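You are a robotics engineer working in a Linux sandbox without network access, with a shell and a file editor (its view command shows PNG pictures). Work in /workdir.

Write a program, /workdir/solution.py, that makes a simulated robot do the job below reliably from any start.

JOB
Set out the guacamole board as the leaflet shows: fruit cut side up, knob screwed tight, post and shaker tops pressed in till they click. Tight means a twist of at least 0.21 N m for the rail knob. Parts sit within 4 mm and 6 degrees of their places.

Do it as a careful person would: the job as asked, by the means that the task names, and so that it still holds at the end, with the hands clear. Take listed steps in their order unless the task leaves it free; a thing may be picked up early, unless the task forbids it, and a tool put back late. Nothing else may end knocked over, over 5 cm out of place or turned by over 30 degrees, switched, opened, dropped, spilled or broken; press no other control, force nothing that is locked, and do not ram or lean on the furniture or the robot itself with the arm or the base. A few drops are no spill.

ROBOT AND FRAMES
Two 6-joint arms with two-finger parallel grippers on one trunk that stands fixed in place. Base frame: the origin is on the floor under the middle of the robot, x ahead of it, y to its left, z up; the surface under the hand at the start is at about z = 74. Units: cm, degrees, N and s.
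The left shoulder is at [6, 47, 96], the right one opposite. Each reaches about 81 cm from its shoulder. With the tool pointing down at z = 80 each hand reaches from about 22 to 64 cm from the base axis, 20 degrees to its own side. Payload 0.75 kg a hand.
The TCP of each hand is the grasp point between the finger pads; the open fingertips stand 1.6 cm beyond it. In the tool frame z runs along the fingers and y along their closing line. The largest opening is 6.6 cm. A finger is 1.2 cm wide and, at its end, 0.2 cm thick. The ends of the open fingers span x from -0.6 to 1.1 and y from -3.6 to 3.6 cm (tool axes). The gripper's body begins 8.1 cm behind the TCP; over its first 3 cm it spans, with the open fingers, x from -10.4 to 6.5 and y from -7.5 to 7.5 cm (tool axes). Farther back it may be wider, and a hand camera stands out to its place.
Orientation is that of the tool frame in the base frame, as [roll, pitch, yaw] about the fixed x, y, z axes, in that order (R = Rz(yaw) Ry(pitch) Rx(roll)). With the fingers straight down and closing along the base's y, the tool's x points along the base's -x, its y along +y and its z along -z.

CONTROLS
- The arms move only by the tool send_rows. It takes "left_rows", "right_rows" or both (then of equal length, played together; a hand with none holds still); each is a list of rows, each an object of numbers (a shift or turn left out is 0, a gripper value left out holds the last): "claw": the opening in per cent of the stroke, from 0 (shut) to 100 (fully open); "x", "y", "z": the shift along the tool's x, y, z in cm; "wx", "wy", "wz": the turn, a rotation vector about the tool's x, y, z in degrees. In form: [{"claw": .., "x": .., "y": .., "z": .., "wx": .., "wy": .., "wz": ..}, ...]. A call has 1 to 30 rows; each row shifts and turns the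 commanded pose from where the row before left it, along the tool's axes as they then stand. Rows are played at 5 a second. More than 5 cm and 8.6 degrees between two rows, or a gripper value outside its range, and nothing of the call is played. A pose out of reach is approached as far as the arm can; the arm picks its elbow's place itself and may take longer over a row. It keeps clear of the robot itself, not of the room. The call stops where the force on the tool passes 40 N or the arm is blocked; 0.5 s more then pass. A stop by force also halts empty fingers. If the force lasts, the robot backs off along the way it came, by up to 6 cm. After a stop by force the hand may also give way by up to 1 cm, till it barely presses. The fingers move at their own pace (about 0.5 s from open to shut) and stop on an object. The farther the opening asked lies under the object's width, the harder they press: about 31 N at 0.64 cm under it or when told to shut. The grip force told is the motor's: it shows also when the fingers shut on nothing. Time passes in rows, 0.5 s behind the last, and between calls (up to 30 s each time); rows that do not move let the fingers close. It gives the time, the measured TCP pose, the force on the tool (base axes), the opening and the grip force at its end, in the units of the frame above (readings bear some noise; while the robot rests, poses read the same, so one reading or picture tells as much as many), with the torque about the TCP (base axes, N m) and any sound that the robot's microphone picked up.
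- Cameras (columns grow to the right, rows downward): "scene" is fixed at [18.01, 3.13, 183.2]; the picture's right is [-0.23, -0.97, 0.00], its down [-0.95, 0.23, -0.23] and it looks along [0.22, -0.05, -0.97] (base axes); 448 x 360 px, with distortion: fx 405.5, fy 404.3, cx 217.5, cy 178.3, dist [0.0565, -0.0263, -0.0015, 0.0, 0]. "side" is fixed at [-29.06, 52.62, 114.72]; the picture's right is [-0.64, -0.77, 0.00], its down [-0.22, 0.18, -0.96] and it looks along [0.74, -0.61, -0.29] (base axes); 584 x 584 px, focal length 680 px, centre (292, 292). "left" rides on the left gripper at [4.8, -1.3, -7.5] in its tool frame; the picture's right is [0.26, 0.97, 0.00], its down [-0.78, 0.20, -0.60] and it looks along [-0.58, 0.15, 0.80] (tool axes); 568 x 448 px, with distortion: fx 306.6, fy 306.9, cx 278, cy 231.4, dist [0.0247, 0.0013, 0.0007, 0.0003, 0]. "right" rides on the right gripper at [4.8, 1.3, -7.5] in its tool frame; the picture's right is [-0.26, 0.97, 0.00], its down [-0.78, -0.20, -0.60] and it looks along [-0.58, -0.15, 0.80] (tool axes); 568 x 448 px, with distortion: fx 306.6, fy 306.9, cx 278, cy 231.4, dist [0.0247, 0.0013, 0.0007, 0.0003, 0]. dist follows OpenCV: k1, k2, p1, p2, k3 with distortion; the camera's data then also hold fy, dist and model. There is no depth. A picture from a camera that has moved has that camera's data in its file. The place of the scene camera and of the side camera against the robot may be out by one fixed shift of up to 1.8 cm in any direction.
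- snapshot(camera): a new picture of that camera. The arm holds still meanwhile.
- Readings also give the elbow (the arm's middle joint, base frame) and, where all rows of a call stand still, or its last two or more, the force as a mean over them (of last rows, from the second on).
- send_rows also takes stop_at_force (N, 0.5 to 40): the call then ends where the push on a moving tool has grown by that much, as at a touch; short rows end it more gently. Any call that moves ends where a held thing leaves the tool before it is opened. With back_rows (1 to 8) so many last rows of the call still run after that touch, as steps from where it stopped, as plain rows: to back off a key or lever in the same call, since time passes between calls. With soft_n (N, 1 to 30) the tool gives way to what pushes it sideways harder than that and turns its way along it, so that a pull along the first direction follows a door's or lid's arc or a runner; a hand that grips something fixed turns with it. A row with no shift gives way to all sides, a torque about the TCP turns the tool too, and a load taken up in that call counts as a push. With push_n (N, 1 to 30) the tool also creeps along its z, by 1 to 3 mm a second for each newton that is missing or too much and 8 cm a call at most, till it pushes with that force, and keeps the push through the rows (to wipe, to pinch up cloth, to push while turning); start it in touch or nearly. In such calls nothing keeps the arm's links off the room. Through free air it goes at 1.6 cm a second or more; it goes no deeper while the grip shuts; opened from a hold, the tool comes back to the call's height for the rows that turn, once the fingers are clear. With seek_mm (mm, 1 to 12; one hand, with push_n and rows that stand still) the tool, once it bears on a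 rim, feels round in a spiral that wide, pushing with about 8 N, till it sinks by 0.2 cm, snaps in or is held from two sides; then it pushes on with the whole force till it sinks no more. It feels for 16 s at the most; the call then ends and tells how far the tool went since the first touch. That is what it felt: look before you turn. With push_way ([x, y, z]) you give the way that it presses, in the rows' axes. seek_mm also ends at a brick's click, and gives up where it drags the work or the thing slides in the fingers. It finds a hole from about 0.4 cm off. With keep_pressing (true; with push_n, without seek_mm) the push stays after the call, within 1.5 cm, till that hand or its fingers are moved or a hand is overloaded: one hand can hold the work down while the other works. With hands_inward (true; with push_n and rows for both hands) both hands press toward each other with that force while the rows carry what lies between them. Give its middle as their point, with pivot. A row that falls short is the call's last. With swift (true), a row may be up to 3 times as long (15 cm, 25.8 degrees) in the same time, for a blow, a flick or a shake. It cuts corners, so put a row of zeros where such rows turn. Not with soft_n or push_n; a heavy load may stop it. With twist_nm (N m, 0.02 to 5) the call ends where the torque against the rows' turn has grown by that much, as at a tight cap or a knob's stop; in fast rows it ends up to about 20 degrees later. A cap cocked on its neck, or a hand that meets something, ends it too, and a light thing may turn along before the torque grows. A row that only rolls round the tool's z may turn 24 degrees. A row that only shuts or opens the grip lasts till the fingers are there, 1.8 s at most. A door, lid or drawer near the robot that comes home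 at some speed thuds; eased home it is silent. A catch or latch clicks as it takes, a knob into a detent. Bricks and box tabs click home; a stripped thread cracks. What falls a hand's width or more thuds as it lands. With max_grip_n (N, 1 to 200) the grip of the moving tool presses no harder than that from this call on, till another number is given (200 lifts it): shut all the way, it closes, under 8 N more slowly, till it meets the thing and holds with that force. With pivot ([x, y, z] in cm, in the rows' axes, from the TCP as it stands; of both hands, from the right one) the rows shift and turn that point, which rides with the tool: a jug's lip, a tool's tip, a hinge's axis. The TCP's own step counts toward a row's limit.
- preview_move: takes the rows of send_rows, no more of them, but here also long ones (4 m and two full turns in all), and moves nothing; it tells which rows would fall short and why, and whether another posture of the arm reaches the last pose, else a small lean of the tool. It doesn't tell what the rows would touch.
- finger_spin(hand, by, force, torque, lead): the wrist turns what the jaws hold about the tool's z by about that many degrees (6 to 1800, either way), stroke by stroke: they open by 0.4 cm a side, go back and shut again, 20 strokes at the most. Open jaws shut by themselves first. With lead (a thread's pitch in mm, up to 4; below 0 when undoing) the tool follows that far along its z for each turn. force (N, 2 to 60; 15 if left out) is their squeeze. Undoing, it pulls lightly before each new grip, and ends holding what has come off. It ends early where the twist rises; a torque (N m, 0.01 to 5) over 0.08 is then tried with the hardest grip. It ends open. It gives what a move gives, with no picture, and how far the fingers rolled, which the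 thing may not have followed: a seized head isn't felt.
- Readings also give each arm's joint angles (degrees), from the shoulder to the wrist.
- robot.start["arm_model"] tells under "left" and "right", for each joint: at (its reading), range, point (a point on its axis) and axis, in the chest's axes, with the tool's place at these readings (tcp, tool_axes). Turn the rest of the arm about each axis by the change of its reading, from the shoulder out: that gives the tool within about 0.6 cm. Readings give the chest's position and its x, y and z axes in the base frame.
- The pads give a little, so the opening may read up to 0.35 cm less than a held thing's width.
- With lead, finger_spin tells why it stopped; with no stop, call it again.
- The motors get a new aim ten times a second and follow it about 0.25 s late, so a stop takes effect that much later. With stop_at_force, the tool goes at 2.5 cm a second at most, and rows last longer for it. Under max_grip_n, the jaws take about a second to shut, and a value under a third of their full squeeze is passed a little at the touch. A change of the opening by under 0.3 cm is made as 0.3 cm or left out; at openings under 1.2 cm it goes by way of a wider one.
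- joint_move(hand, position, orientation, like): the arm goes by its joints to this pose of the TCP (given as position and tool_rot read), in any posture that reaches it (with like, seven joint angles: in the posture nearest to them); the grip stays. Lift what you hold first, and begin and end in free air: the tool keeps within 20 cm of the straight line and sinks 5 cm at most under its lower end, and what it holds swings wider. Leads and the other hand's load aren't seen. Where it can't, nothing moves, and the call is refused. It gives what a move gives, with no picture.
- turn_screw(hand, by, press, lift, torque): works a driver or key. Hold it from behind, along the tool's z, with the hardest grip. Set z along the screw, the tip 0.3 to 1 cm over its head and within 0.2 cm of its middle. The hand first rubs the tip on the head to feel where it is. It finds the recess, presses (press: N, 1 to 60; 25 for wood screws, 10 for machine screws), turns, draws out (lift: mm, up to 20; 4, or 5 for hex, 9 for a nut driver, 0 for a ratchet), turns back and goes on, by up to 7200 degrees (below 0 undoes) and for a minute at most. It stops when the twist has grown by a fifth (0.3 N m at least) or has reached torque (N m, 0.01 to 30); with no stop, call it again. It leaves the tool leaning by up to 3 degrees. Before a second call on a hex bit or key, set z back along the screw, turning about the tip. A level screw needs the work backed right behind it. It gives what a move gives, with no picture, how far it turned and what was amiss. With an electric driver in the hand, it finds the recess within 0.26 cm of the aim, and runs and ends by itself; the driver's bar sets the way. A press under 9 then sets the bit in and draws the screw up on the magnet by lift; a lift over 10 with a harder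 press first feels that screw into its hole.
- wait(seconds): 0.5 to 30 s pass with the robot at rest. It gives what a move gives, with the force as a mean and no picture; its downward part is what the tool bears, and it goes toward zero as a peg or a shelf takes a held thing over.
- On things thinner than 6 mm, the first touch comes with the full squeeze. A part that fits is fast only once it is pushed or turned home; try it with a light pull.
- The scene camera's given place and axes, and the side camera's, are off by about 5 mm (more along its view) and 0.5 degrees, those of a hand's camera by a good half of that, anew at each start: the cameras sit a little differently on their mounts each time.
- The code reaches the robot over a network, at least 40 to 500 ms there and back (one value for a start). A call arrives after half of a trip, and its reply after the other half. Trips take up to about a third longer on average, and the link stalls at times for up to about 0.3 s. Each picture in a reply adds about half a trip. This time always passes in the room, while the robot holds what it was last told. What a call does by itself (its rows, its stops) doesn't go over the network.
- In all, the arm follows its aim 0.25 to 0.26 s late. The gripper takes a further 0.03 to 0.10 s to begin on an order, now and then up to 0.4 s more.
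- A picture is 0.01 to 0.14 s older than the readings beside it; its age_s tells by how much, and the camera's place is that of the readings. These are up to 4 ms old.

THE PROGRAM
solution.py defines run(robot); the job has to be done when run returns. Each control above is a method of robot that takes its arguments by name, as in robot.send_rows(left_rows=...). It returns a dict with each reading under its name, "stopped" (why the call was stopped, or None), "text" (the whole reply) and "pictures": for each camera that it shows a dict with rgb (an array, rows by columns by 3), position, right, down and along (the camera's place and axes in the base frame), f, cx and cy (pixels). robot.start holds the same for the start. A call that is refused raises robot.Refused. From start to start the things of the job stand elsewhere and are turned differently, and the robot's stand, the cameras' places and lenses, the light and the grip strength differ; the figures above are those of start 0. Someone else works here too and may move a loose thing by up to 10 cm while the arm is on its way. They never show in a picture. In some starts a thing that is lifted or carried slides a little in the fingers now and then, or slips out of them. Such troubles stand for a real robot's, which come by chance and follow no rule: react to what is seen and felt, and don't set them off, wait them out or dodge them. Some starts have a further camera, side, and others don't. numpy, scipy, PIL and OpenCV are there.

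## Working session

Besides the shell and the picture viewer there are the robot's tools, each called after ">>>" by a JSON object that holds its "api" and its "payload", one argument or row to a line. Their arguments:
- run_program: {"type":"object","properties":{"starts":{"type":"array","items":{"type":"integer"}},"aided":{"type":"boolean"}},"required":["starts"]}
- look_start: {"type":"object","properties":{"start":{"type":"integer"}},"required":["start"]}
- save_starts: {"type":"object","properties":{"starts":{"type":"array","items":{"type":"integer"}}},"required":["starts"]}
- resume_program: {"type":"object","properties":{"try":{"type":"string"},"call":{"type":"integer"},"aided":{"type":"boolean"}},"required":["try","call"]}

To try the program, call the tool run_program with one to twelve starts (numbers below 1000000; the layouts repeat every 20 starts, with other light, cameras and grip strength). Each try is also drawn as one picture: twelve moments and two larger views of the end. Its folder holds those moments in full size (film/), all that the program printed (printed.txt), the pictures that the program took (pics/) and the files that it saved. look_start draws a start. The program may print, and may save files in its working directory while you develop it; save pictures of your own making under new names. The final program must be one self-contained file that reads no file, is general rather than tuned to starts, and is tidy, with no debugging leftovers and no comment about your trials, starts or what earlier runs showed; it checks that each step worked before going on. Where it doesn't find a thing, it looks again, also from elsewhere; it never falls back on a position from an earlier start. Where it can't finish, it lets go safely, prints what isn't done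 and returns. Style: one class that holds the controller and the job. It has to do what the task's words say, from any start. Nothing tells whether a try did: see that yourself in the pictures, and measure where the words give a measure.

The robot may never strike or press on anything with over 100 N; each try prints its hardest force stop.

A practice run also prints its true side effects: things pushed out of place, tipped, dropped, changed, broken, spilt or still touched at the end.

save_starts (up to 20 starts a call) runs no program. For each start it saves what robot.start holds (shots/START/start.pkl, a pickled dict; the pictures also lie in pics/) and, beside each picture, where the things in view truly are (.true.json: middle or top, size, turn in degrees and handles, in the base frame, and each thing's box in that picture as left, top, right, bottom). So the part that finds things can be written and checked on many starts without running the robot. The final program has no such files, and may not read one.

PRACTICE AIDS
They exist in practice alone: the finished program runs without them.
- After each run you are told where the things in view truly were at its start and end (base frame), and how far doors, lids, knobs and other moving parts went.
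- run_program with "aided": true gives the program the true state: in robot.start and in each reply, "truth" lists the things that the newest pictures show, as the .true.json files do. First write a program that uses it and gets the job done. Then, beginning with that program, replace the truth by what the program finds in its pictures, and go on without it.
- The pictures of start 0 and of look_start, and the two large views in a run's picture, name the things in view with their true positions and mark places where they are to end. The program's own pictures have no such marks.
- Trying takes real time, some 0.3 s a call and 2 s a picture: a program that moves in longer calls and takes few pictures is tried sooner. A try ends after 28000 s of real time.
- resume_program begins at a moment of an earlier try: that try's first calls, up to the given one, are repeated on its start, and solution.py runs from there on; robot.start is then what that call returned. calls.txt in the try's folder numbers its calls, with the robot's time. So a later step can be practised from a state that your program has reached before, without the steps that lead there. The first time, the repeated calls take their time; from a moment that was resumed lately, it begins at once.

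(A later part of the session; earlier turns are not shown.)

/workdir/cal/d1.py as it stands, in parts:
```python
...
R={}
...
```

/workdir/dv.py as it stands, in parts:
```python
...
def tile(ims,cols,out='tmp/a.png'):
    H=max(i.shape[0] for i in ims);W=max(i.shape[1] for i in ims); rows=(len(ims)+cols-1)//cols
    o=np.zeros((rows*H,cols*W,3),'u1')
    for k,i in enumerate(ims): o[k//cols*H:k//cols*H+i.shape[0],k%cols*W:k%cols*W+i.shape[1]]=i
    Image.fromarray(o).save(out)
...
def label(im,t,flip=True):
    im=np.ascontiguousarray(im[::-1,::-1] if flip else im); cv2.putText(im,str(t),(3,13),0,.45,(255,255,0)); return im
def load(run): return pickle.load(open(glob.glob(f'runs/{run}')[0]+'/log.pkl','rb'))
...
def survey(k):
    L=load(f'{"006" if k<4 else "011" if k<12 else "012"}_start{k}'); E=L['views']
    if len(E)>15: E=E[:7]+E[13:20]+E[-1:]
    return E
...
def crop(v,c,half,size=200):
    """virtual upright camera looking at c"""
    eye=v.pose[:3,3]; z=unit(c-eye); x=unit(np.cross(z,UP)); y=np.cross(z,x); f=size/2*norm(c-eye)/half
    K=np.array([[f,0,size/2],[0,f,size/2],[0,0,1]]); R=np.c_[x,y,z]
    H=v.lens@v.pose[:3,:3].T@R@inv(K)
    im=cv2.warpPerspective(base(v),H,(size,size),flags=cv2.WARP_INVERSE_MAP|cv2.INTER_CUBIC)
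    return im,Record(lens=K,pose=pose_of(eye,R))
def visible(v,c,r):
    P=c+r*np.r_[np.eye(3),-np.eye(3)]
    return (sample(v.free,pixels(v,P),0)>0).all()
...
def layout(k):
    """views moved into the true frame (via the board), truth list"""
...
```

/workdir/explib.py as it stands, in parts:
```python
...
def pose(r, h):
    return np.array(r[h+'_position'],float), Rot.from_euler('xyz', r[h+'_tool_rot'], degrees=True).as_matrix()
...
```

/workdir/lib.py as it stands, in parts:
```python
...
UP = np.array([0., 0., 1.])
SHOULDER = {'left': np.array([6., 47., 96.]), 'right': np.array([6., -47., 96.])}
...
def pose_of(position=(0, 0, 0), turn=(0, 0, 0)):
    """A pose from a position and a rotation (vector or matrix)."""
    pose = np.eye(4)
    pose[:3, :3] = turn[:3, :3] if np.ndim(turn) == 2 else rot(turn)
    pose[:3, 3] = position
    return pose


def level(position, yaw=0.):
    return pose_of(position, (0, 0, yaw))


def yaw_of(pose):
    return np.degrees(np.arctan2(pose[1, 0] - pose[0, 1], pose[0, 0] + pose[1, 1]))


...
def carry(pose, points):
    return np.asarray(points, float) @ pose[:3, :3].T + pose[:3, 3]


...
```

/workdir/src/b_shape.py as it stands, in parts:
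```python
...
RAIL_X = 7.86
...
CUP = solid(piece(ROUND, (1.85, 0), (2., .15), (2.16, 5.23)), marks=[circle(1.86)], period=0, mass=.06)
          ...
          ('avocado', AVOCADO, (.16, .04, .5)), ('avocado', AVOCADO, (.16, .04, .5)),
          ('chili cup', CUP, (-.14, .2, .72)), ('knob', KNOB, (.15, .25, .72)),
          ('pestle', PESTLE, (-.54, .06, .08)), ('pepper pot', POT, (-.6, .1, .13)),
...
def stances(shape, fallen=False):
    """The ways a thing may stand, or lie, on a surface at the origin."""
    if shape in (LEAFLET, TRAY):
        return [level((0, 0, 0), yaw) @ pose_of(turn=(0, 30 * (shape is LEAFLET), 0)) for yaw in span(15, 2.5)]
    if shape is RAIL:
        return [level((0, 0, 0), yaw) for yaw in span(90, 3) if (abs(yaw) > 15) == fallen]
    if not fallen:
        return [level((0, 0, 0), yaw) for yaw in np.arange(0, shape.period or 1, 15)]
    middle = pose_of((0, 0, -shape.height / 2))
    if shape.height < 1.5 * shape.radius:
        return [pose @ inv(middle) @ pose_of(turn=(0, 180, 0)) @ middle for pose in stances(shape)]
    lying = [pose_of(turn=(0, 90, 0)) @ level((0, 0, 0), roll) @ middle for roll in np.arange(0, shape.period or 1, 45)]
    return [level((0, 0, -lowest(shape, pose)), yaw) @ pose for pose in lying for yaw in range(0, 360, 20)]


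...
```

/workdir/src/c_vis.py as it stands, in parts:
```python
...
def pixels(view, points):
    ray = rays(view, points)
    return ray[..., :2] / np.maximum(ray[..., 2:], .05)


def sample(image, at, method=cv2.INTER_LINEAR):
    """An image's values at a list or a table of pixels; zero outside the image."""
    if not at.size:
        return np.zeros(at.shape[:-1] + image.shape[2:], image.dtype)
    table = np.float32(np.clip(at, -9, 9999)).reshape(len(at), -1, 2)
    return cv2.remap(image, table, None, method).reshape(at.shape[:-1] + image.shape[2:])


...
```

```bash
cd /workdir && cat src/e_see.py src/dev.py build.py exp_survey.py dv.py py
```

```text
    # ------------------------------------------------------------ finding the parts

    def known(self, *but):
        return [thing for thing in self.things if thing.pose is not None and thing not in but]

    def named(self, name):
        return [thing for thing in self.things if thing.name == name]

    def bodies(self, *but):
        """Shape and pose of all that stands on the table."""
        return [(BOARD, self.board())] + [(thing.shape, thing.pose) for thing in self.known(*but)]

    def ground(self, place):
        """The height of the board, tray or table under a place."""
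        for shape, pose in self.bodies():
            if shape in (BOARD, TRAY) and (abs(carry(inv(pose), place)[:2]) < shape.corners[:, :2].max(0)).all():
                return TABLE + (THICKNESS if shape is BOARD else TRAY_FLOOR)
        return TABLE

    def unhidden(self, thing, points, eye):
        """Which points of a thing no other thing hides from the eye."""
        shown = np.ones(len(points), bool)
        if len(points):
            beams = points[:, None] + unit(eye - points)[:, None] * np.geomspace(.15, 16, 22)[:, None]
            for shape, pose in self.bodies(thing):
                local = carry(inv(pose), beams)
                inside = ((local > shape.corners.min(0)) & (local < shape.corners.max(0))).all(2)
                if shape is not TRAY and inside.any():
                    inside[inside] = distance(shape, local[inside]) < 0
                    shown &= ~inside.any(1)
        return shown

    def measure(self, thing, views, pose, slack, windows=(6, 4, 3, 2, 2), centre=None):
        """Fits a thing's model to pictures from a rough pose; its merit tells how well edges and colour agree."""
        def edges_of(now, eye):
            points, ways = outline(thing.shape, now, eye)
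            shown = self.unhidden(thing, points, eye)
            return points[shown], ways[shown]

        centre = middle_of(thing.shape, pose) if centre is None else centre
        found = fit(edges_of, pose, [(view, view.free) for view in views], slack, centre, windows)
        core, likes = carry(found.pose, thing.shape.core), [.5]
        for view in views:
            at = pixels(view, core[self.unhidden(thing, core, view.pose[:3, 3])])
            at = at[sample(view.free, at, cv2.INTER_NEAREST) > 0]
            likes.extend(likeness(sample(view.colour, at), thing.paint))
        found.like = np.mean(likes)  #DBG
        found.merit = found.quality * min(1, np.mean(likes) / .4) * found.support / (found.support + 4)
        return found

    def candidates(self, thing, views, tiles, poses, count=3):
        """The best matches of a thing, standing in one of the poses, round some places on the table."""
        shape, ranked = thing.shape, []
        shifts = grid(*[span(3, .3) if thing.paint else span(6, .4)] * 2, [0])
        likes = [likeness(view.colour, thing.paint) * view.free for view in views]
        fields = [cv2.GaussianBlur(view.field * view.free[..., None], (0, 0), 2 if view.near else .7) for view in views]
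        for tile in tiles:
            tile = np.r_[tile[:2], TABLE if shape in (TRAY, LEAFLET) else self.ground(tile)]
            sights, colour, weight = [], 0, .2
            for view, like, field in zip(views, likes, fields):
                core = carry(poses[0], shape.core) + tile
                if rays(view, tile)[2] > 4 and (not view.near or norm(view.pose[:3, 3] - tile) < 50):
                    share = swept(view, view.free, core, shifts).mean(1)
                    if share.any():
                        sights.append((view, field))
                        colour, weight = colour + swept(view, like, core, shifts).mean(1), weight + share
            colour = np.minimum(1, colour / weight / .5) * self.vacant(thing, tile + shifts)
            for pose in poses if colour.max() > .45 else ():
                pose, score = shifted(pose, tile), 0
                for view, field in sights:
                    points, ways = outline(shape, pose, view.pose[:3, 3])
                    some = slice(None, None, 1 + len(points) // 70)
                    score = score + sweep(view, field, points[some], ways[some], shifts)
                score = score / (weight + .8) * colour
                ranked.append((score.max(), shifted(pose, shifts[score.argmax()])))
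        best = []
        for _, pose in sorted(ranked, key=lambda entry: -entry[0]):
            if len(best) < count and all(norm(difference(pose, other) / (1, 1, 1, 25, 25, 25)) > 1 for other in best):
                best.append(pose)
        return best

    def vacant(self, thing, places):
        """Which places no other known thing of the same kind or size takes up."""
        free = np.ones(len(places), bool)
        for other in self.known(thing):
            if other.shape is thing.shape or (thing.paint and other.paint and other.shape is not MORTAR):
                apart = norm(places[:, :2] - middle_of(other.shape, other.pose)[:2], axis=1)
                free &= apart > .5 * (thing.shape.radius + other.shape.radius)
        return free

    def search(self, thing, views, around=None, reach=15):
        """Looks for a thing in pictures, all over the table or around a place. True if it is found."""
        step = 5.4 if thing.paint else 11
        if around is None:
            tiles = grid(span(28, step), span(55, step), [0]) + self.board()[:3, 3]
        else:
            tiles = grid(span(reach, step), span(reach, step), [0]) + around
        found = []
        for fallen in (False, True):
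            for pose in self.candidates(thing, views, tiles, stances(thing.shape, fallen), 6 if fallen else 3):
                close = [view for view in views if not view.near or norm(view.pose[:3, 3] - pose[:3, 3]) < 50]
                tilt = .3 if thing.paint is None else 8 if fallen else 3
                found.append(self.measure(thing, close, pose, [.4, .4, .25, tilt, tilt, 8]))
                found[-1].merit -= .05 * fallen
            found.sort(key=lambda entry: -entry.merit)
            if found and found[0].merit > .5:
                break
        self.last = found  #DBG
        note('search', thing.name, [(round(float(f.merit), 2), round(float(f.like), 2)) for f in found[:3]], found and found[0].pose[:3, 3])  #DBG
        if not found or found[0].merit < .35:
            return False
        thing.pose = found[0].pose
        return True



# ======== development only
import pickle as _pk, time as _tm, traceback as _tb, os as _os
_LOG = Record(out=None, calls=0, time=0., moves=[], views=[], t0=_tm.time(), truth=None)
np.set_printoptions(suppress=True, precision=2, linewidth=220)


def note(*a):
    s = ' '.join(f'{x:.2f}' if isinstance(x, (float, np.floating)) else str(x) for x in a)
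    print(f'[{_LOG.calls} {_LOG.time:.0f}s]', s, file=_LOG.out, flush=True)


def trace_move(arm, aim, run, err, weight, miss, last):
    _LOG.moves.append(dict(call=_LOG.calls, side=arm.side, aim=aim, run=run, err=err, weight=weight, miss=miss, last=last, heading=arm.heading.copy(), held=arm.held.name if arm.held else None))


def _things(job):
    return [{k: (v.copy() if isinstance(v, np.ndarray) else v) for k, v in vars(t).items() if not isinstance(v, Record)} for t in job.things]


def trace_view(job, view, picture, arm):
    if _LOG.out is None: return
    p = {k: v for k, v in picture.items() if k != 'rgb'}
    p['png'] = cv2.imencode('.jpg', picture['rgb'], [cv2.IMWRITE_JPEG_QUALITY, 97, cv2.IMWRITE_JPEG_SAMPLING_FACTOR, cv2.IMWRITE_JPEG_SAMPLING_FACTOR_444])[1]
    view.entry = dict(call=_LOG.calls, side=arm.side if arm else 'scene', picture=p, pose=view.pose, board=job.board(), errors=job.errors.copy(),
                      width=job.width(arm) if arm else None, mount=arm.mount if arm else None, read=arm.read if arm else None, anchored=getattr(view, 'anchored', None),
                      things=_things(job), truth=_LOG.truth, held=arm.held.name if arm and arm.held else None)
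    _LOG.views.append(view.entry)


def trace_things(job, view):
    if hasattr(view, 'entry'): view.entry['things'] = _things(job)


class _Proxy:
    def __init__(s, robot):
        s.r, s.start, s.Refused = robot, robot.start, robot.Refused

    def __getattr__(s, name):
        def f(**kw):
            r = getattr(s.r, name)(**kw)
            _LOG.calls += 1
            _LOG.time = r.get('time', _LOG.time)
            _LOG.truth = r.get('truth', _LOG.truth)
            extra = {k: v for k, v in r.items() if not k.startswith(('left_', 'right_', 'chest', 'left joints', 'right joints')) and k not in ('text', 'truth', 'pictures', 'time', 'taken', 'stopped', 'stops so far')}
            if extra: note('   EXTRA', name, extra)
            return r
        return f


def run(robot):
    _LOG.out = open('out.txt', 'w')
    _LOG.truth = robot.start.get('truth')
    try:
        _main(_Proxy(robot))
    except Exception:
        note(_tb.format_exc()); print('CRASH', _tb.format_exc()[-300:])
    finally:
        note('real', _tm.time() - _LOG.t0, 'cpu', _tm.process_time())
        _pk.dump(dict(moves=_LOG.moves, views=_LOG.views), open('log.pkl', 'wb'))


def _main(robot):
    Job(robot).run()
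#!/usr/bin/env python3
import sys,glob
src=''.join(open(f).read() for f in sorted(glob.glob('/workdir/src/?_*.py')))
dev=src+open('/workdir/src/dev.py').read()
open('/workdir/lib.py','w').write(dev)
if 'final' in sys.argv:
    out=''.join(l for l in src.splitlines(True) if not l.rstrip().endswith('#DBG'))
else:
    out=dev+''.join('\n\n'+open(f).read() for f in sys.argv[1:] if f!='lib')
compile(out,'solution.py','exec')
if 'lib' not in sys.argv: open('/workdir/solution.py','w').write(out)
def _main(robot):
    j=Job(robot); note(_os.getcwd(),_os.path.exists('/workdir/NOTES.md'),_os.cpu_count())
    for a in j.arms:
        j.find_mount(a,make_view(robot.start['pictures'][a.side]))
        j.rest(a)
        p=np.array([12,22.*a.sign,98]); j.move(a,tool_pose(p,-50*a.sign))
    pic=robot.snapshot(camera='scene')['pictures']['scene']; v=make_view(pic); b=j.find_board(v)
    j.errors[:3]=b[0,3],b[1,3],yaw_of(b)
    for a in j.arms:
        s=a.sign
        for X,Y,z,yaw,lean in ((-18,10,92,-25,0),(-10,18,90,-65,10),(-24,27,94,0,0),(-20,39,94,-10,0),(-6,38,94,-25,5),(-4,27,93,10,15),(-4,16,92,15,20)):
            p=carry(j.board(),(X,s*Y,0)); p[2]=z
            while j.leeway(a,tool_pose(p,s*yaw,lean))<5: lean+=5
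            g=tool_pose(p,s*yaw,lean); j.move(a,g); note('miss',difference(g,j.tool(a))); j.look(a)
        p=np.array([12,22.*a.sign,98]); j.move(a,shifted(g,4*UP),tool_pose(p,-50*a.sign))
    v.pose=j.board()@inv(b)@v.pose; trace_view(j,v,pic,None)
    note(j.errors[:3]); note(j.errors[3:22]); note(j.errors[22:]); note(j.left.trail,j.right.trail)
import sys,pickle,glob; sys.path.insert(0,'/workdir')
from lib import *
import lib
from PIL import Image
def tile(ims,cols,out='tmp/a.png'):
    H=max(i.shape[0] for i in ims);W=max(i.shape[1] for i in ims); rows=(len(ims)+cols-1)//cols
    o=np.zeros((rows*H,cols*W,3),'u1')
    for k,i in enumerate(ims): o[k//cols*H:k//cols*H+i.shape[0],k%cols*W:k%cols*W+i.shape[1]]=i
    Image.fromarray(o).save(out)
def base(v,sc=1,gamma=.7): return cv2.resize((255*(np.clip(v.rgb,0,255)/255.)**gamma).astype('u1'),None,fx=sc,fy=sc,interpolation=cv2.INTER_CUBIC if sc>=1 else cv2.INTER_AREA)
def dots(im,uv,sc=1,col=(0,255,255)):
    for p in uv:
        x,y=np.round((np.clip(p,-99,9999)+0.5)*sc-0.5).astype(int)
        if 0<=x<im.shape[1] and 0<=y<im.shape[0]: im[y:y+(2 if sc>2 else 1),x:x+(2 if sc>2 else 1)]=col
    return im
def label(im,t,flip=True):
    im=np.ascontiguousarray(im[::-1,::-1] if flip else im); cv2.putText(im,str(t),(3,13),0,.45,(255,255,0)); return im
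def load(run): return pickle.load(open(glob.glob(f'runs/{run}')[0]+'/log.pkl','rb'))
def view_of(e):
    v=make_view({**e['picture'],'rgb':cv2.imdecode(e['picture']['png'],1)},e['side'])
    if e['mount'] is not None:
        v.pose=e['mount']
        for f in finger_cuts(e['width']):
            for c in range(len(f)-1): blot(v.free,v,f[c:c+2].reshape(-1,3),4)
    v.pose=e['pose']; v.e=e; v.side=e['side']; v.anchored=e['anchored']; return v
def survey(k):
    L=load(f'{"006" if k<4 else "011" if k<12 else "012"}_start{k}'); E=L['views']
    if len(E)>15: E=E[:7]+E[13:20]+E[-1:]
    return E
def truth_of(k):
    T={}
    import json
    for f in sorted(glob.glob(f'/workdir/shots/{k}/pics/*.true.json')):
        d=json.load(open(f)); d=d['things'] if isinstance(d,dict) else d
        for t in d: T[(t['name'],tuple(t['centre']))]=t
    return list(T.values())
def crop(v,c,half,size=200):
    """virtual upright camera looking at c"""
    eye=v.pose[:3,3]; z=unit(c-eye); x=unit(np.cross(z,UP)); y=np.cross(z,x); f=size/2*norm(c-eye)/half
    K=np.array([[f,0,size/2],[0,f,size/2],[0,0,1]]); R=np.c_[x,y,z]
    H=v.lens@v.pose[:3,:3].T@R@inv(K)
    im=cv2.warpPerspective(base(v),H,(size,size),flags=cv2.WARP_INVERSE_MAP|cv2.INTER_CUBIC)
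    return im,Record(lens=K,pose=pose_of(eye,R))
def visible(v,c,r):
    P=c+r*np.r_[np.eye(3),-np.eye(3)]
    return (sample(v.free,pixels(v,P),0)>0).all()
def truth_list(E):
    T={(t['name'],tuple(np.round(np.array(t['centre'])/2))):t for e in E[:14] for t in (e['truth'] or [])}
    T=list(T.values()); b=[t for t in T if t['name']=='guacamole board'][0]
    return T,b
_cache={}
def layout(k):
    """views moved into the true frame (via the board), truth list"""
    if k not in _cache:
        E=survey(k); T,b=truth_list(E); V=[view_of(e) for e in E]; last=E[13]['board']
        B=level((*b['centre'][:2],76.35),np.clip(yaw_of(last),b['yaw']+89.7,b['yaw']+90.3))
        j=object.__new__(Job)
        for v in V:
            if v.anchored==False:
                a=Record(side=v.side,held=None,share=slice(3,22) if v.side=='left' else slice(22,41)); v.pose=B@inv(last)@j.modelled(a,v.e['read'],E[13]['errors'])@v.e['mount']
            else: v.pose=B@inv(v.e['board'])@v.pose
        _cache.clear(); _cache[k]=V,T,B
    return _cache[k]

def offline(V,B):
    j=object.__new__(Job); j.things=[Record(name=n,shape=s,paint=p,pose=None,done=False) for n,s,p in THINGS]; j.wood={}; j.arms=[]
    j.errors=np.r_[B[:2,3],yaw_of(B)]
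    return j
#!/bin/sh
cd /workdir; rm -f tmp/a.png; PYTHONPATH=/workdir:$PYTHONPATH exec python "$@"
```

```bash
cd /workdir && cat cal/d1.py cal/d1.sh; nproc; free -g; ls runs shots; ls runs/012_start19 runs/012_start19/film
```

```text
from dv import *
import time,os
lib._LOG.out=open(os.devnull,'w')
R={}
for k in map(int,sys.argv[1:]):
    V,T,B=layout(k); j=offline(V,B); tops=pickle.load(open('cal/tops.pkl','rb'))[k]
    T=T+[dict(name='shaker top',centre=[*p[:2,3],75.5],yaw=0,tilt=0) for p in tops]
    for th in j.things:
        t0=time.time(); ok=j.search(th,V); dt=time.time()-t0
        C=[t for t in T if th.name in t['name'] and (th.name!='rail' or t['name']=='cup rail')]
        if not j.last: print(k,th.name,'NONE'); continue
        f=j.last[0]; c=middle_of(th.shape,f.pose); e=np.zeros(3); dy=dtl=0
        if C:
            t=min(C,key=lambda t:norm(c-t['centre'])); e=c-t['centre']; dtl=tilt_of(f.pose)-t['tilt']
            if th.shape.period and t['tilt']<20: dy=wrap(yaw_of(f.pose)-t['yaw']-(-90 if th.name=='avocado' else 90),th.shape.period)
        else: e[2]=f.pose[2,3]-74
        false=max([g.merit for g in j.last if C and min(norm(middle_of(th.shape,g.pose)-t['centre']) for t in C)>1.2]+[0])
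        R.setdefault(th.name,[]).append([f.merit,f.like,false,norm(e[:2]),e[2],abs(dy),abs(dtl),dt])
        if not ok or norm(e)>.7 or abs(dy)>5 or abs(dtl)>5: print(k,th.name,ok,'merit',round(f.merit,2),round(f.like,2),e,round(dy),round(dtl))
for n,X in R.items(): X=np.array(X); print(f'{n:13}','min',X.min(0)[:2],'med',np.median(X,0)[[0,1,3,4,7]],'max',X.max(0)[2:7])
cd /workdir; (./py cal/d1.py 0 1 2 3 4 5 6 7 8 9 > tmp/o1 2>&1 &  ./py cal/d1.py 10 11 12 13 14 15 16 17 18 19 > tmp/o2 2>&1; wait); cat tmp/o1 tmp/o2 | grep -v '\^\^'
2
               total        used        free      shared  buff/cache   available
Mem:               3           0           3           0           0           3
Swap:              0           0           0
runs:
002_start3
003_start0
004_start0
004_start20
004_start40
004_start60
005_start2
006_start0
006_start1
006_start2
006_start3
007_start0
008_start0
009_start0
010_start0
011_start10
011_start11
011_start4
011_start5
011_start6
011_start7
011_start8
011_start9
012_start12
012_start13
012_start14
012_start15
012_start16
012_start17
012_start18
012_start19

shots:
0
1
10
11
12
13
14
15
16
17
18
19
2
3
4
5
6
7
8
9
runs/012_start19:
calls.txt
film
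film.png
log.pkl
out.txt
pics
printed.txt
solution.py

runs/012_start19/film:
00_0s.png
01_7s.png
02_7s.png
03_7s.png
04_13s.png
05_20s.png
06_28s.png
07_35s.png
08_41s.png
09_41s.png
10_47s.png
11_47s.png
```

View /workdir/start0/pics/000_scene.png

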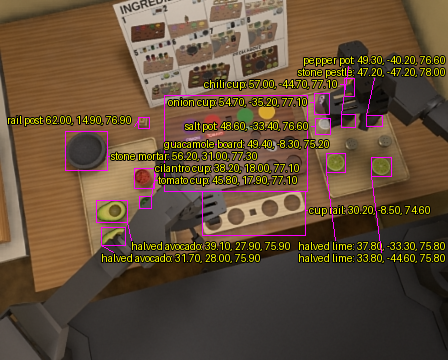

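View /workdir/start0/pics/000_side.png

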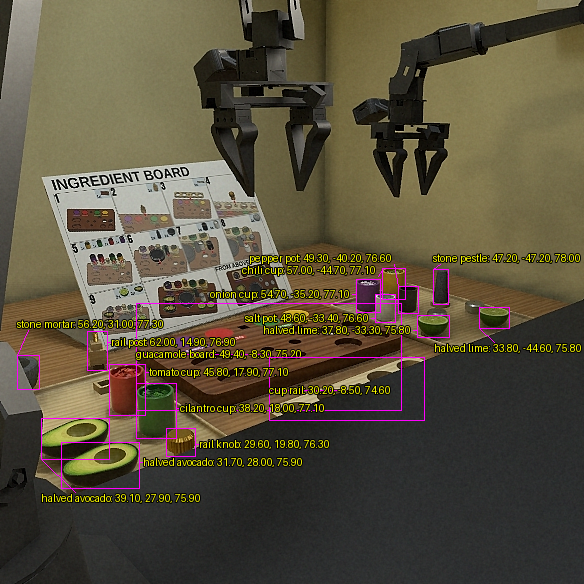

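```bash
cd /workdir && python - <<'E'
import re
p='src/b_shape.py'; s=open(p).read()
s=s.replace("(-.14, .2, .72)","(-.14, .28, .8)")
s=s.replace("""    lying = [pose_of(turn=(0, 90, 0)) @ level((0, 0, 0), roll) @ middle for roll in np.arange(0, shape.period or 1, 45)]
""","""    lying = [pose_of(turn=(0, 90, 0)) @ level(-shape.core.mean(0) * UP, roll)
             for roll in np.arange(0, shape.period or 1, 45)]
""")
s=s.replace("""    middle = pose_of((0, 0, -shape.height / 2))
    if shape.height < 1.5 * shape.radius:
        return [pose @ inv(middle) @ pose_of(turn=(0, 180, 0)) @ middle for pose in stances(shape)]
""","""    if shape.height < 1.5 * shape.radius:
        return [pose @ pose_of(shape.height * UP, (0, 180, 0)) for pose in stances(shape)]
""")
open(p,'w').write(s)
p='cal/d1.py'; s=open(p).read()
s=s.replace("for n,X in R.items()","    pickle.dump(([t.pose for t in j.things],B,survey(k)[13]['errors']),open(f'cal/lay{k}.pkl','wb'))\nfor n,X in R.items()")
open(p,'w').write(s)
E
./build.py lib; time sh cal/d1.sh
```

```text
0 mortar True merit 0.72 0.83 [-0.36 -0.16  0.18] -6 -1
1 mortar True merit 0.68 0.73 [-0.26 -0.25  0.29] -33 1
3 post False merit 0.21 0.44 [-33.76  -5.92   1.22] 0 -88
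4 mortar True merit 0.74 0.83 [-0.3   0.11  0.  ] -6 0
6 mortar True merit 0.66 0.85 [-0.03  0.04  0.02] 15 0
6 avocado True merit 0.82 0.68 [-0.19  0.06  0.24] 1 6
8 mortar True merit 0.71 0.8 [-0.27 -0.13  0.22] -6 1
leaflet       min [0.86 0.97] med [0.89 0.98 0.   0.43 2.61] max [0.   0.   0.49 0.   0.  ]
tray          min [0.61 0.99] med [0.69 0.99 0.   0.09 3.26] max [0.  0.  0.3 0.  0. ]
rail          min [0.89 0.99] med [0.93 0.99 0.12 0.12 2.65] max [0.73 0.19 0.14 0.82 0.32]
mortar        min [0.66 0.73] med [0.73 0.83 0.29 0.16 2.  ] max [ 0.    0.39  0.29 32.71  1.73]
onion cup     min [0.73 0.45] med [ 0.8   0.5   0.18 -0.07  0.55] max [0.41 0.28 0.03 0.   1.02]
tomato cup    min [0.72 0.61] med [0.8  0.69 0.16 0.05 0.6 ] max [0.43 0.36 0.1  0.   0.96]
cilantro cup  min [0.75 0.57] med [0.79 0.67 0.18 0.12 0.6 ] max [0.32 0.37 0.18 0.   1.33]
lime          min [0.84 0.67] med [0.88 0.87 0.17 0.19 0.63] max [0.67 0.38 0.37 0.   3.76]
avocado       min [0.8  0.62] med [0.87 0.71 0.22 0.2  3.38] max [0.7  0.52 0.43 4.01 6.43]
chili cup     min [0.51 0.24] med [ 0.75  0.41  0.23 -0.12  0.69] max [0.43 0.44 0.28 0.   3.45]
knob          min [0.76 0.42] med [0.81 0.59 0.15 0.22 1.08] max [0.41 0.36 0.33 0.   2.62]
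pestle        min [0.71 0.71] med [0.75 0.85 0.22 0.03 0.73] max [0.63 0.29 0.32 0.   2.62]
pepper pot    min [0.7  0.48] med [0.75 0.66 0.22 0.05 0.74] max [0.66 0.31 0.25 0.   1.37]
salt pot      min [0.64 0.53] med [0.69 0.66 0.15 0.06 0.78] max [0.55 0.21 0.13 0.   1.41]
shaker top    min [0.72 0.53] med [ 0.78  0.68  0.13 -0.02  0.88] max [0.52 0.4  0.16 0.   3.24]
post          min [0.21 0.44] med [ 0.55  0.71  0.29 -0.09  4.96] max [ 0.36 34.28  1.22  2.58 87.77]
13 shaker top True merit 0.86 0.96 [-0.63  0.03  0.37] 0 1
15 mortar True merit 0.77 0.81 [-0.2   0.05  0.04] -6 1
19 mortar True merit 0.74 0.82 [-0.32 -0.    0.05] -5 1
19 post False merit 0.33 0.5 [  1.56 -58.02  -0.18] 0 -69
leaflet       min [0.85 0.97] med [0.9  0.98 0.   0.46 2.49] max [0.   0.   0.47 0.   0.  ]
tray          min [0.65 0.99] med [0.71 0.99 0.   0.14 3.26] max [0.   0.   0.31 0.   0.  ]
rail          min [0.88 0.99] med [0.92 0.99 0.09 0.11 2.66] max [0.74 0.18 0.13 0.8  0.33]
mortar        min [0.63 0.75] med [0.74 0.83 0.23 0.13 2.21] max [0.   0.45 0.27 6.05 1.68]
onion cup     min [0.74 0.46] med [ 0.79  0.5   0.19 -0.08  0.53] max [0.48 0.29 0.01 0.   0.96]
tomato cup    min [0.76 0.64] med [0.8  0.7  0.16 0.01 0.59] max [0.36 0.34 0.12 0.   1.02]
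cilantro cup  min [0.74 0.6 ] med [0.79 0.67 0.16 0.04 0.59] max [0.32 0.38 0.18 0.   2.5 ]
lime          min [0.83 0.67] med [0.89 0.83 0.18 0.17 0.61] max [0.66 0.29 0.39 0.   2.47]
avocado       min [0.79 0.61] med [0.88 0.73 0.18 0.17 2.84] max [0.61 0.44 0.43 2.48 3.69]
chili cup     min [0.36 0.19] med [ 0.76  0.38  0.23 -0.12  0.67] max [0.36 0.45 0.1  0.   4.04]
knob          min [0.78 0.42] med [0.81 0.52 0.15 0.18 0.96] max [0.64 0.31 0.38 0.   4.01]
pestle        min [0.73 0.55] med [0.77 0.82 0.21 0.02 0.74] max [0.55 0.25 0.14 0.   1.25]
pepper pot    min [0.7  0.42] med [0.77 0.6  0.22 0.05 0.79] max [0.77 0.28 0.08 0.   2.22]
salt pot      min [0.64 0.45] med [0.69 0.62 0.13 0.04 0.82] max [0.68 0.23 0.1  0.   1.91]
shaker top    min [0.68 0.39] med [ 0.8   0.64  0.09 -0.03  0.92] max [0.55 0.63 0.37 0.   2.11]
post          min [0.33 0.5 ] med [ 0.56  0.68  0.19 -0.23  4.47] max [ 0.33 58.04 -0.03  2.11 69.34]
real	6m56.576s
user	12m45.661s
sys	0m0.842s
```

```bash
cd /workdir && cat > cal/d2.py <<'E'
from dv import *
ims=[]
for k,name in ((3,'rail post'),(19,'rail post'),(15,'chili cup'),(1,'chili cup')):
    V,T,B=layout(k); t=[t for t in T if t['name']==name][0]; c=np.array(t['centre']); print(k,t)
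    n=0
    for v in sorted(V[:-1],key=lambda v:norm(v.pose[:3,3]-c)):
        if visible(v,c,1.) and n<5:
            im,_=crop(v,c,5,240); ims.append(label(im,f'{k} {norm(v.pose[:3,3]-c):.0f}',False)); n+=1
            if 'cup' in name:
                col=sample(v.colour,pixels(v,carry(level(c-2.6*UP),CUP.core))); print(np.percentile(col,[15,50,85],axis=0).ravel())
    ims+= [np.zeros((240,240,3),'u1')]*(5-n)
tile(ims,5)
E
./py cal/d2.py
```

```text
3 {'name': 'rail post', 'centre': [63.1, 29.4, 75.2], 'size': [2.4, 2.4, 5.7], 'yaw': -102.0, 'tilt': 90, 'foot_top_z': [74.0, 76.4]}
19 {'name': 'rail post', 'centre': [69.3, 18.6, 76.2], 'size': [2.4, 2.4, 5.7], 'yaw': 105.0, 'tilt': 73, 'foot_top_z': [73.7, 78.6]}
15 {'name': 'chili cup', 'centre': [66.0, -43.6, 76.6], 'size': [4.3, 4.3, 5.2], 'yaw': -29.0, 'tilt': 0, 'foot_top_z': [74.0, 79.2]}
[-0.57  0.25  0.97 -0.44  0.51  1.4  -0.08  0.52  1.57]
[-0.61  0.11  0.82 -0.46  0.52  1.35 -0.08  0.54  1.42]
[-0.56  0.35  0.96 -0.48  0.53  1.41 -0.22  0.54  1.54]
[-0.55  0.35  0.98 -0.4   0.51  1.3  -0.11  0.54  1.37]
[-0.52  0.37  1.09 -0.41  0.49  1.32 -0.13  0.52  1.45]
1 {'name': 'chili cup', 'centre': [62.0, -31.3, 76.6], 'size': [4.3, 4.3, 5.2], 'yaw': -15.0, 'tilt': 0, 'foot_top_z': [74.0, 79.2]}
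[-0.47  0.01  0.83 -0.34  0.4   1.28  0.02  0.42  1.36]
[-0.48  0.15  0.84 -0.39  0.39  1.33 -0.02  0.39  1.42]
[-0.57 -0.04  0.64 -0.45  0.41  1.25  0.01  0.46  1.31]
[-0.49  0.15  0.86 -0.38  0.42  1.23 -0.02  0.45  1.28]
[-0.43  0.13  0.85 -0.31  0.39  1.25  0.02  0.41  1.32]
```

View /workdir/tmp/a.png

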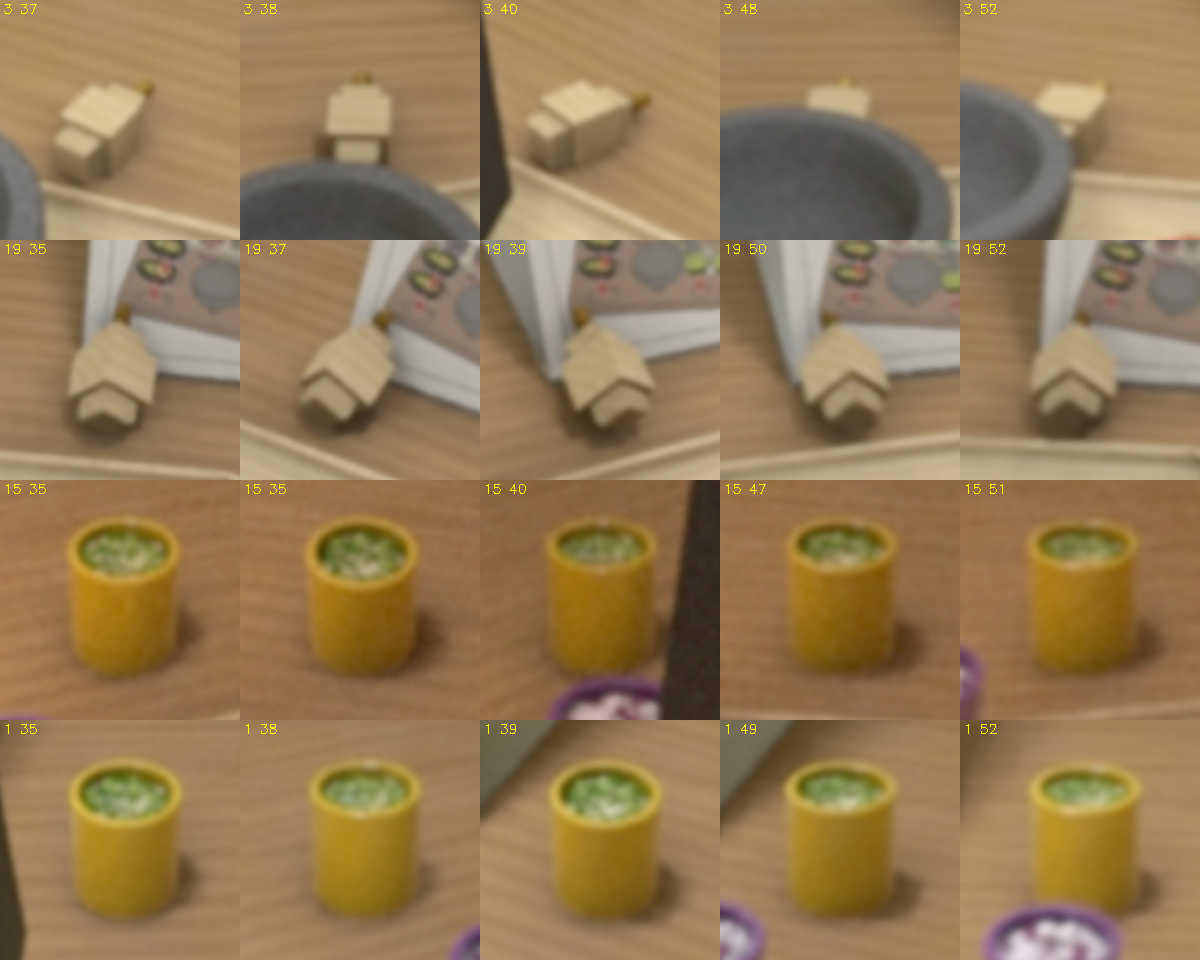

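```bash
cd /workdir && cat > cal/l1.py <<'E'
from dv import *
for k in range(20):
    P,B,err=pickle.load(open(f'cal/lay{k}.pkl','rb'))
    h=carry(B,(RAIL_X,0,0)); r=inv(B)@P[3]; lf=inv(B)@P[0]
    print(k,B[:2,3].round(0),'hole',round(norm((h-SHOULDER['right'])[:2])),round(norm((h-SHOULDER['left'])[:2])),'rail',r[:2,3].round(1),round(yaw_of(r)),'leaf',lf[:2,3].round(0),'trays',[(inv(B)@p)[:2,3].round(0).tolist() for p in P[1:3]],'post',P[-1] is not None and P[-1][:3,3].round(0))
E
./py cal/l1.py; head -3 runs/012_start19/out.txt; tail -2 runs/012_start19/out.txt; python - <<'E'
import pickle
s=pickle.load(open('/workdir/shots/0/start.pkl','rb'))
print([j['range'] for j in s['arm_model']['left']['joints']] if 'joints' in s['arm_model']['left'] else s['arm_model']['left'])
E
```

```text
0 [49. -8.] hole 64 76 rail [-19.3  -0.9] 2 leaf [19.  0.] trays [[-4.0, -33.0], [-8.0, 32.0]] post [62. 15. 74.]
1 [43. -4.] hole 62 67 rail [-18.5   0.4] -5 leaf [19. -0.] trays [[-6.0, -32.0], [-2.0, 36.0]] post [51. 28. 74.]
2 [54. -4.] hole 71 76 rail [-19.2  -0.7] -9 leaf [17.  7.] trays [[-7.0, -32.0], [-5.0, 35.0]] post [60. 22. 74.]
3 [48. -5.] hole 65 72 rail [-17.4   0.1] -1 leaf [16.  2.] trays [[-4.0, -31.0], [-4.0, 34.0]] post False
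4 [49. -8.] hole 64 74 rail [-18.5   7.9] -1 leaf [20.  5.] trays [[-8.0, -32.0], [-3.0, 35.0]] post [56. 20. 74.]
5 [49. -9.] hole 63 76 rail [-19.1  -4.7] 2 leaf [17.  1.] trays [[-2.0, -33.0], [-9.0, 34.0]] post [56. 19. 74.]
6 [54. -4.] hole 71 75 rail [-18.3   3.7] -1 leaf [19.  8.] trays [[-6.0, -32.0], [-5.0, 33.0]] post [66. 25. 74.]
7 [53. -2.] hole 71 74 rail [-18.5  -3. ] 2 leaf [19. -4.] trays [[-4.0, -34.0], [-6.0, 34.0]] post [68. 21. 74.]
8 [49. -9.] hole 64 75 rail [-18.3   1.4] -1 leaf [19. -2.] trays [[-7.0, -32.0], [-4.0, 32.0]] post [62. 17. 74.]
9 [48. -7.] hole 64 74 rail [-18.5  -0.7] -3 leaf [19. -2.] trays [[-6.0, -34.0], [-4.0, 31.0]] post [62. 22. 74.]
10 [ 48. -12.] hole 61 77 rail [-19.1  -1.2] -2 leaf [17.  3.] trays [[-7.0, -34.0], [-1.0, 34.0]] post [56. 13. 74.]
11 [ 50. -10.] hole 64 77 rail [-18.3  -4.3] 7 leaf [16.  5.] trays [[-5.0, -32.0], [-8.0, 33.0]] post [62. 19. 74.]
12 [48. -2.] hole 67 70 rail [-17.8   4.3] -2 leaf [20. -3.] trays [[-6.0, -33.0], [-5.0, 34.0]] post [63. 31. 74.]
13 [50. -7.] hole 65 75 rail [-17.9  -2.5] 1 leaf [18. -6.] trays [[-5.0, -34.0], [-9.0, 32.0]] post [61. 17. 74.]
14 [53. -8.] hole 67 78 rail [-18.2  -2.8] 5 leaf [17.  4.] trays [[-5.0, -33.0], [-6.0, 33.0]] post [61. 16. 74.]
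15 [50. -8.] hole 65 75 rail [-18.3  -1.2] 3 leaf [17.  3.] trays [[-7.0, -33.0], [-6.0, 34.0]] post [63. 16. 74.]
16 [48. -8.] hole 63 75 rail [-18.6  -1.1] 0 leaf [17.  6.] trays [[-3.0, -34.0], [-7.0, 32.0]] post [62. 17. 74.]
17 [45. -9.] hole 60 72 rail [-17.4  -5.2] 0 leaf [15.  9.] trays [[-6.0, -33.0], [-5.0, 33.0]] post [49. 15. 74.]
18 [ 50. -10.] hole 64 76 rail [-17.4  -0.4] -1 leaf [16.  3.] trays [[-8.0, -31.0], [-4.0, 36.0]] post [57. 17. 74.]
19 [55. -9.] hole 68 79 rail [-19.5   3.5] -9 leaf [16.  8.] trays [[-3.0, 33.0], [-8.0, -32.0]] post False
[0 0s] /workdir/runs/012_start19 True 2
[0 0s] mount left 0.96 [-0.08 -0.02  0.01]
[2 4s] mount right 0.93 [-0.27 -0.02  0.35]
 [ 0.01 -0.09 -0.07  0.03 -0.07  0.15]]
[35 47s] real 86.34 cpu 3.20
{'at': [60.94, 19.91, 0.0, 64.98, 0.07, 96.42, 60.66], 'range': [[-175.0, 175.0], [-104.0, 70.0], [0.0, 0.0], [2.0, 178.0], [-175.0, 175.0], [-105.0, 126.0], [-175.0, 175.0]], 'point': [[6.0, 47.0, -4.8], [6.0, 47.0, 0.0], [6.0, 47.0, 0.0], [13.68, 33.18, 26.18], [23.36, 15.77, 27.96], [28.2, 7.06, 28.85], [28.07, 7.26, 18.38]], 'axis': [[0.0, 0.0, -1.0], [0.8741, 0.4858, 0.0], [0.0, 0.0, 0.0], [0.8741, 0.4858, 0.0], [-0.4838, 0.8706, -0.0891], [0.8741, 0.4857, -0.0011], [0.0121, -0.0194, 0.9997]], 'slides': [False, False, False, False, False, False, False], 'tcp': [27.96, 7.45, 8.88], 'tool_axes': [[-0.9999, 0.0041, 0.0114], [0.0043, 0.9998, 0.0194], [-0.0113, 0.0194, -0.9997]]}
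```

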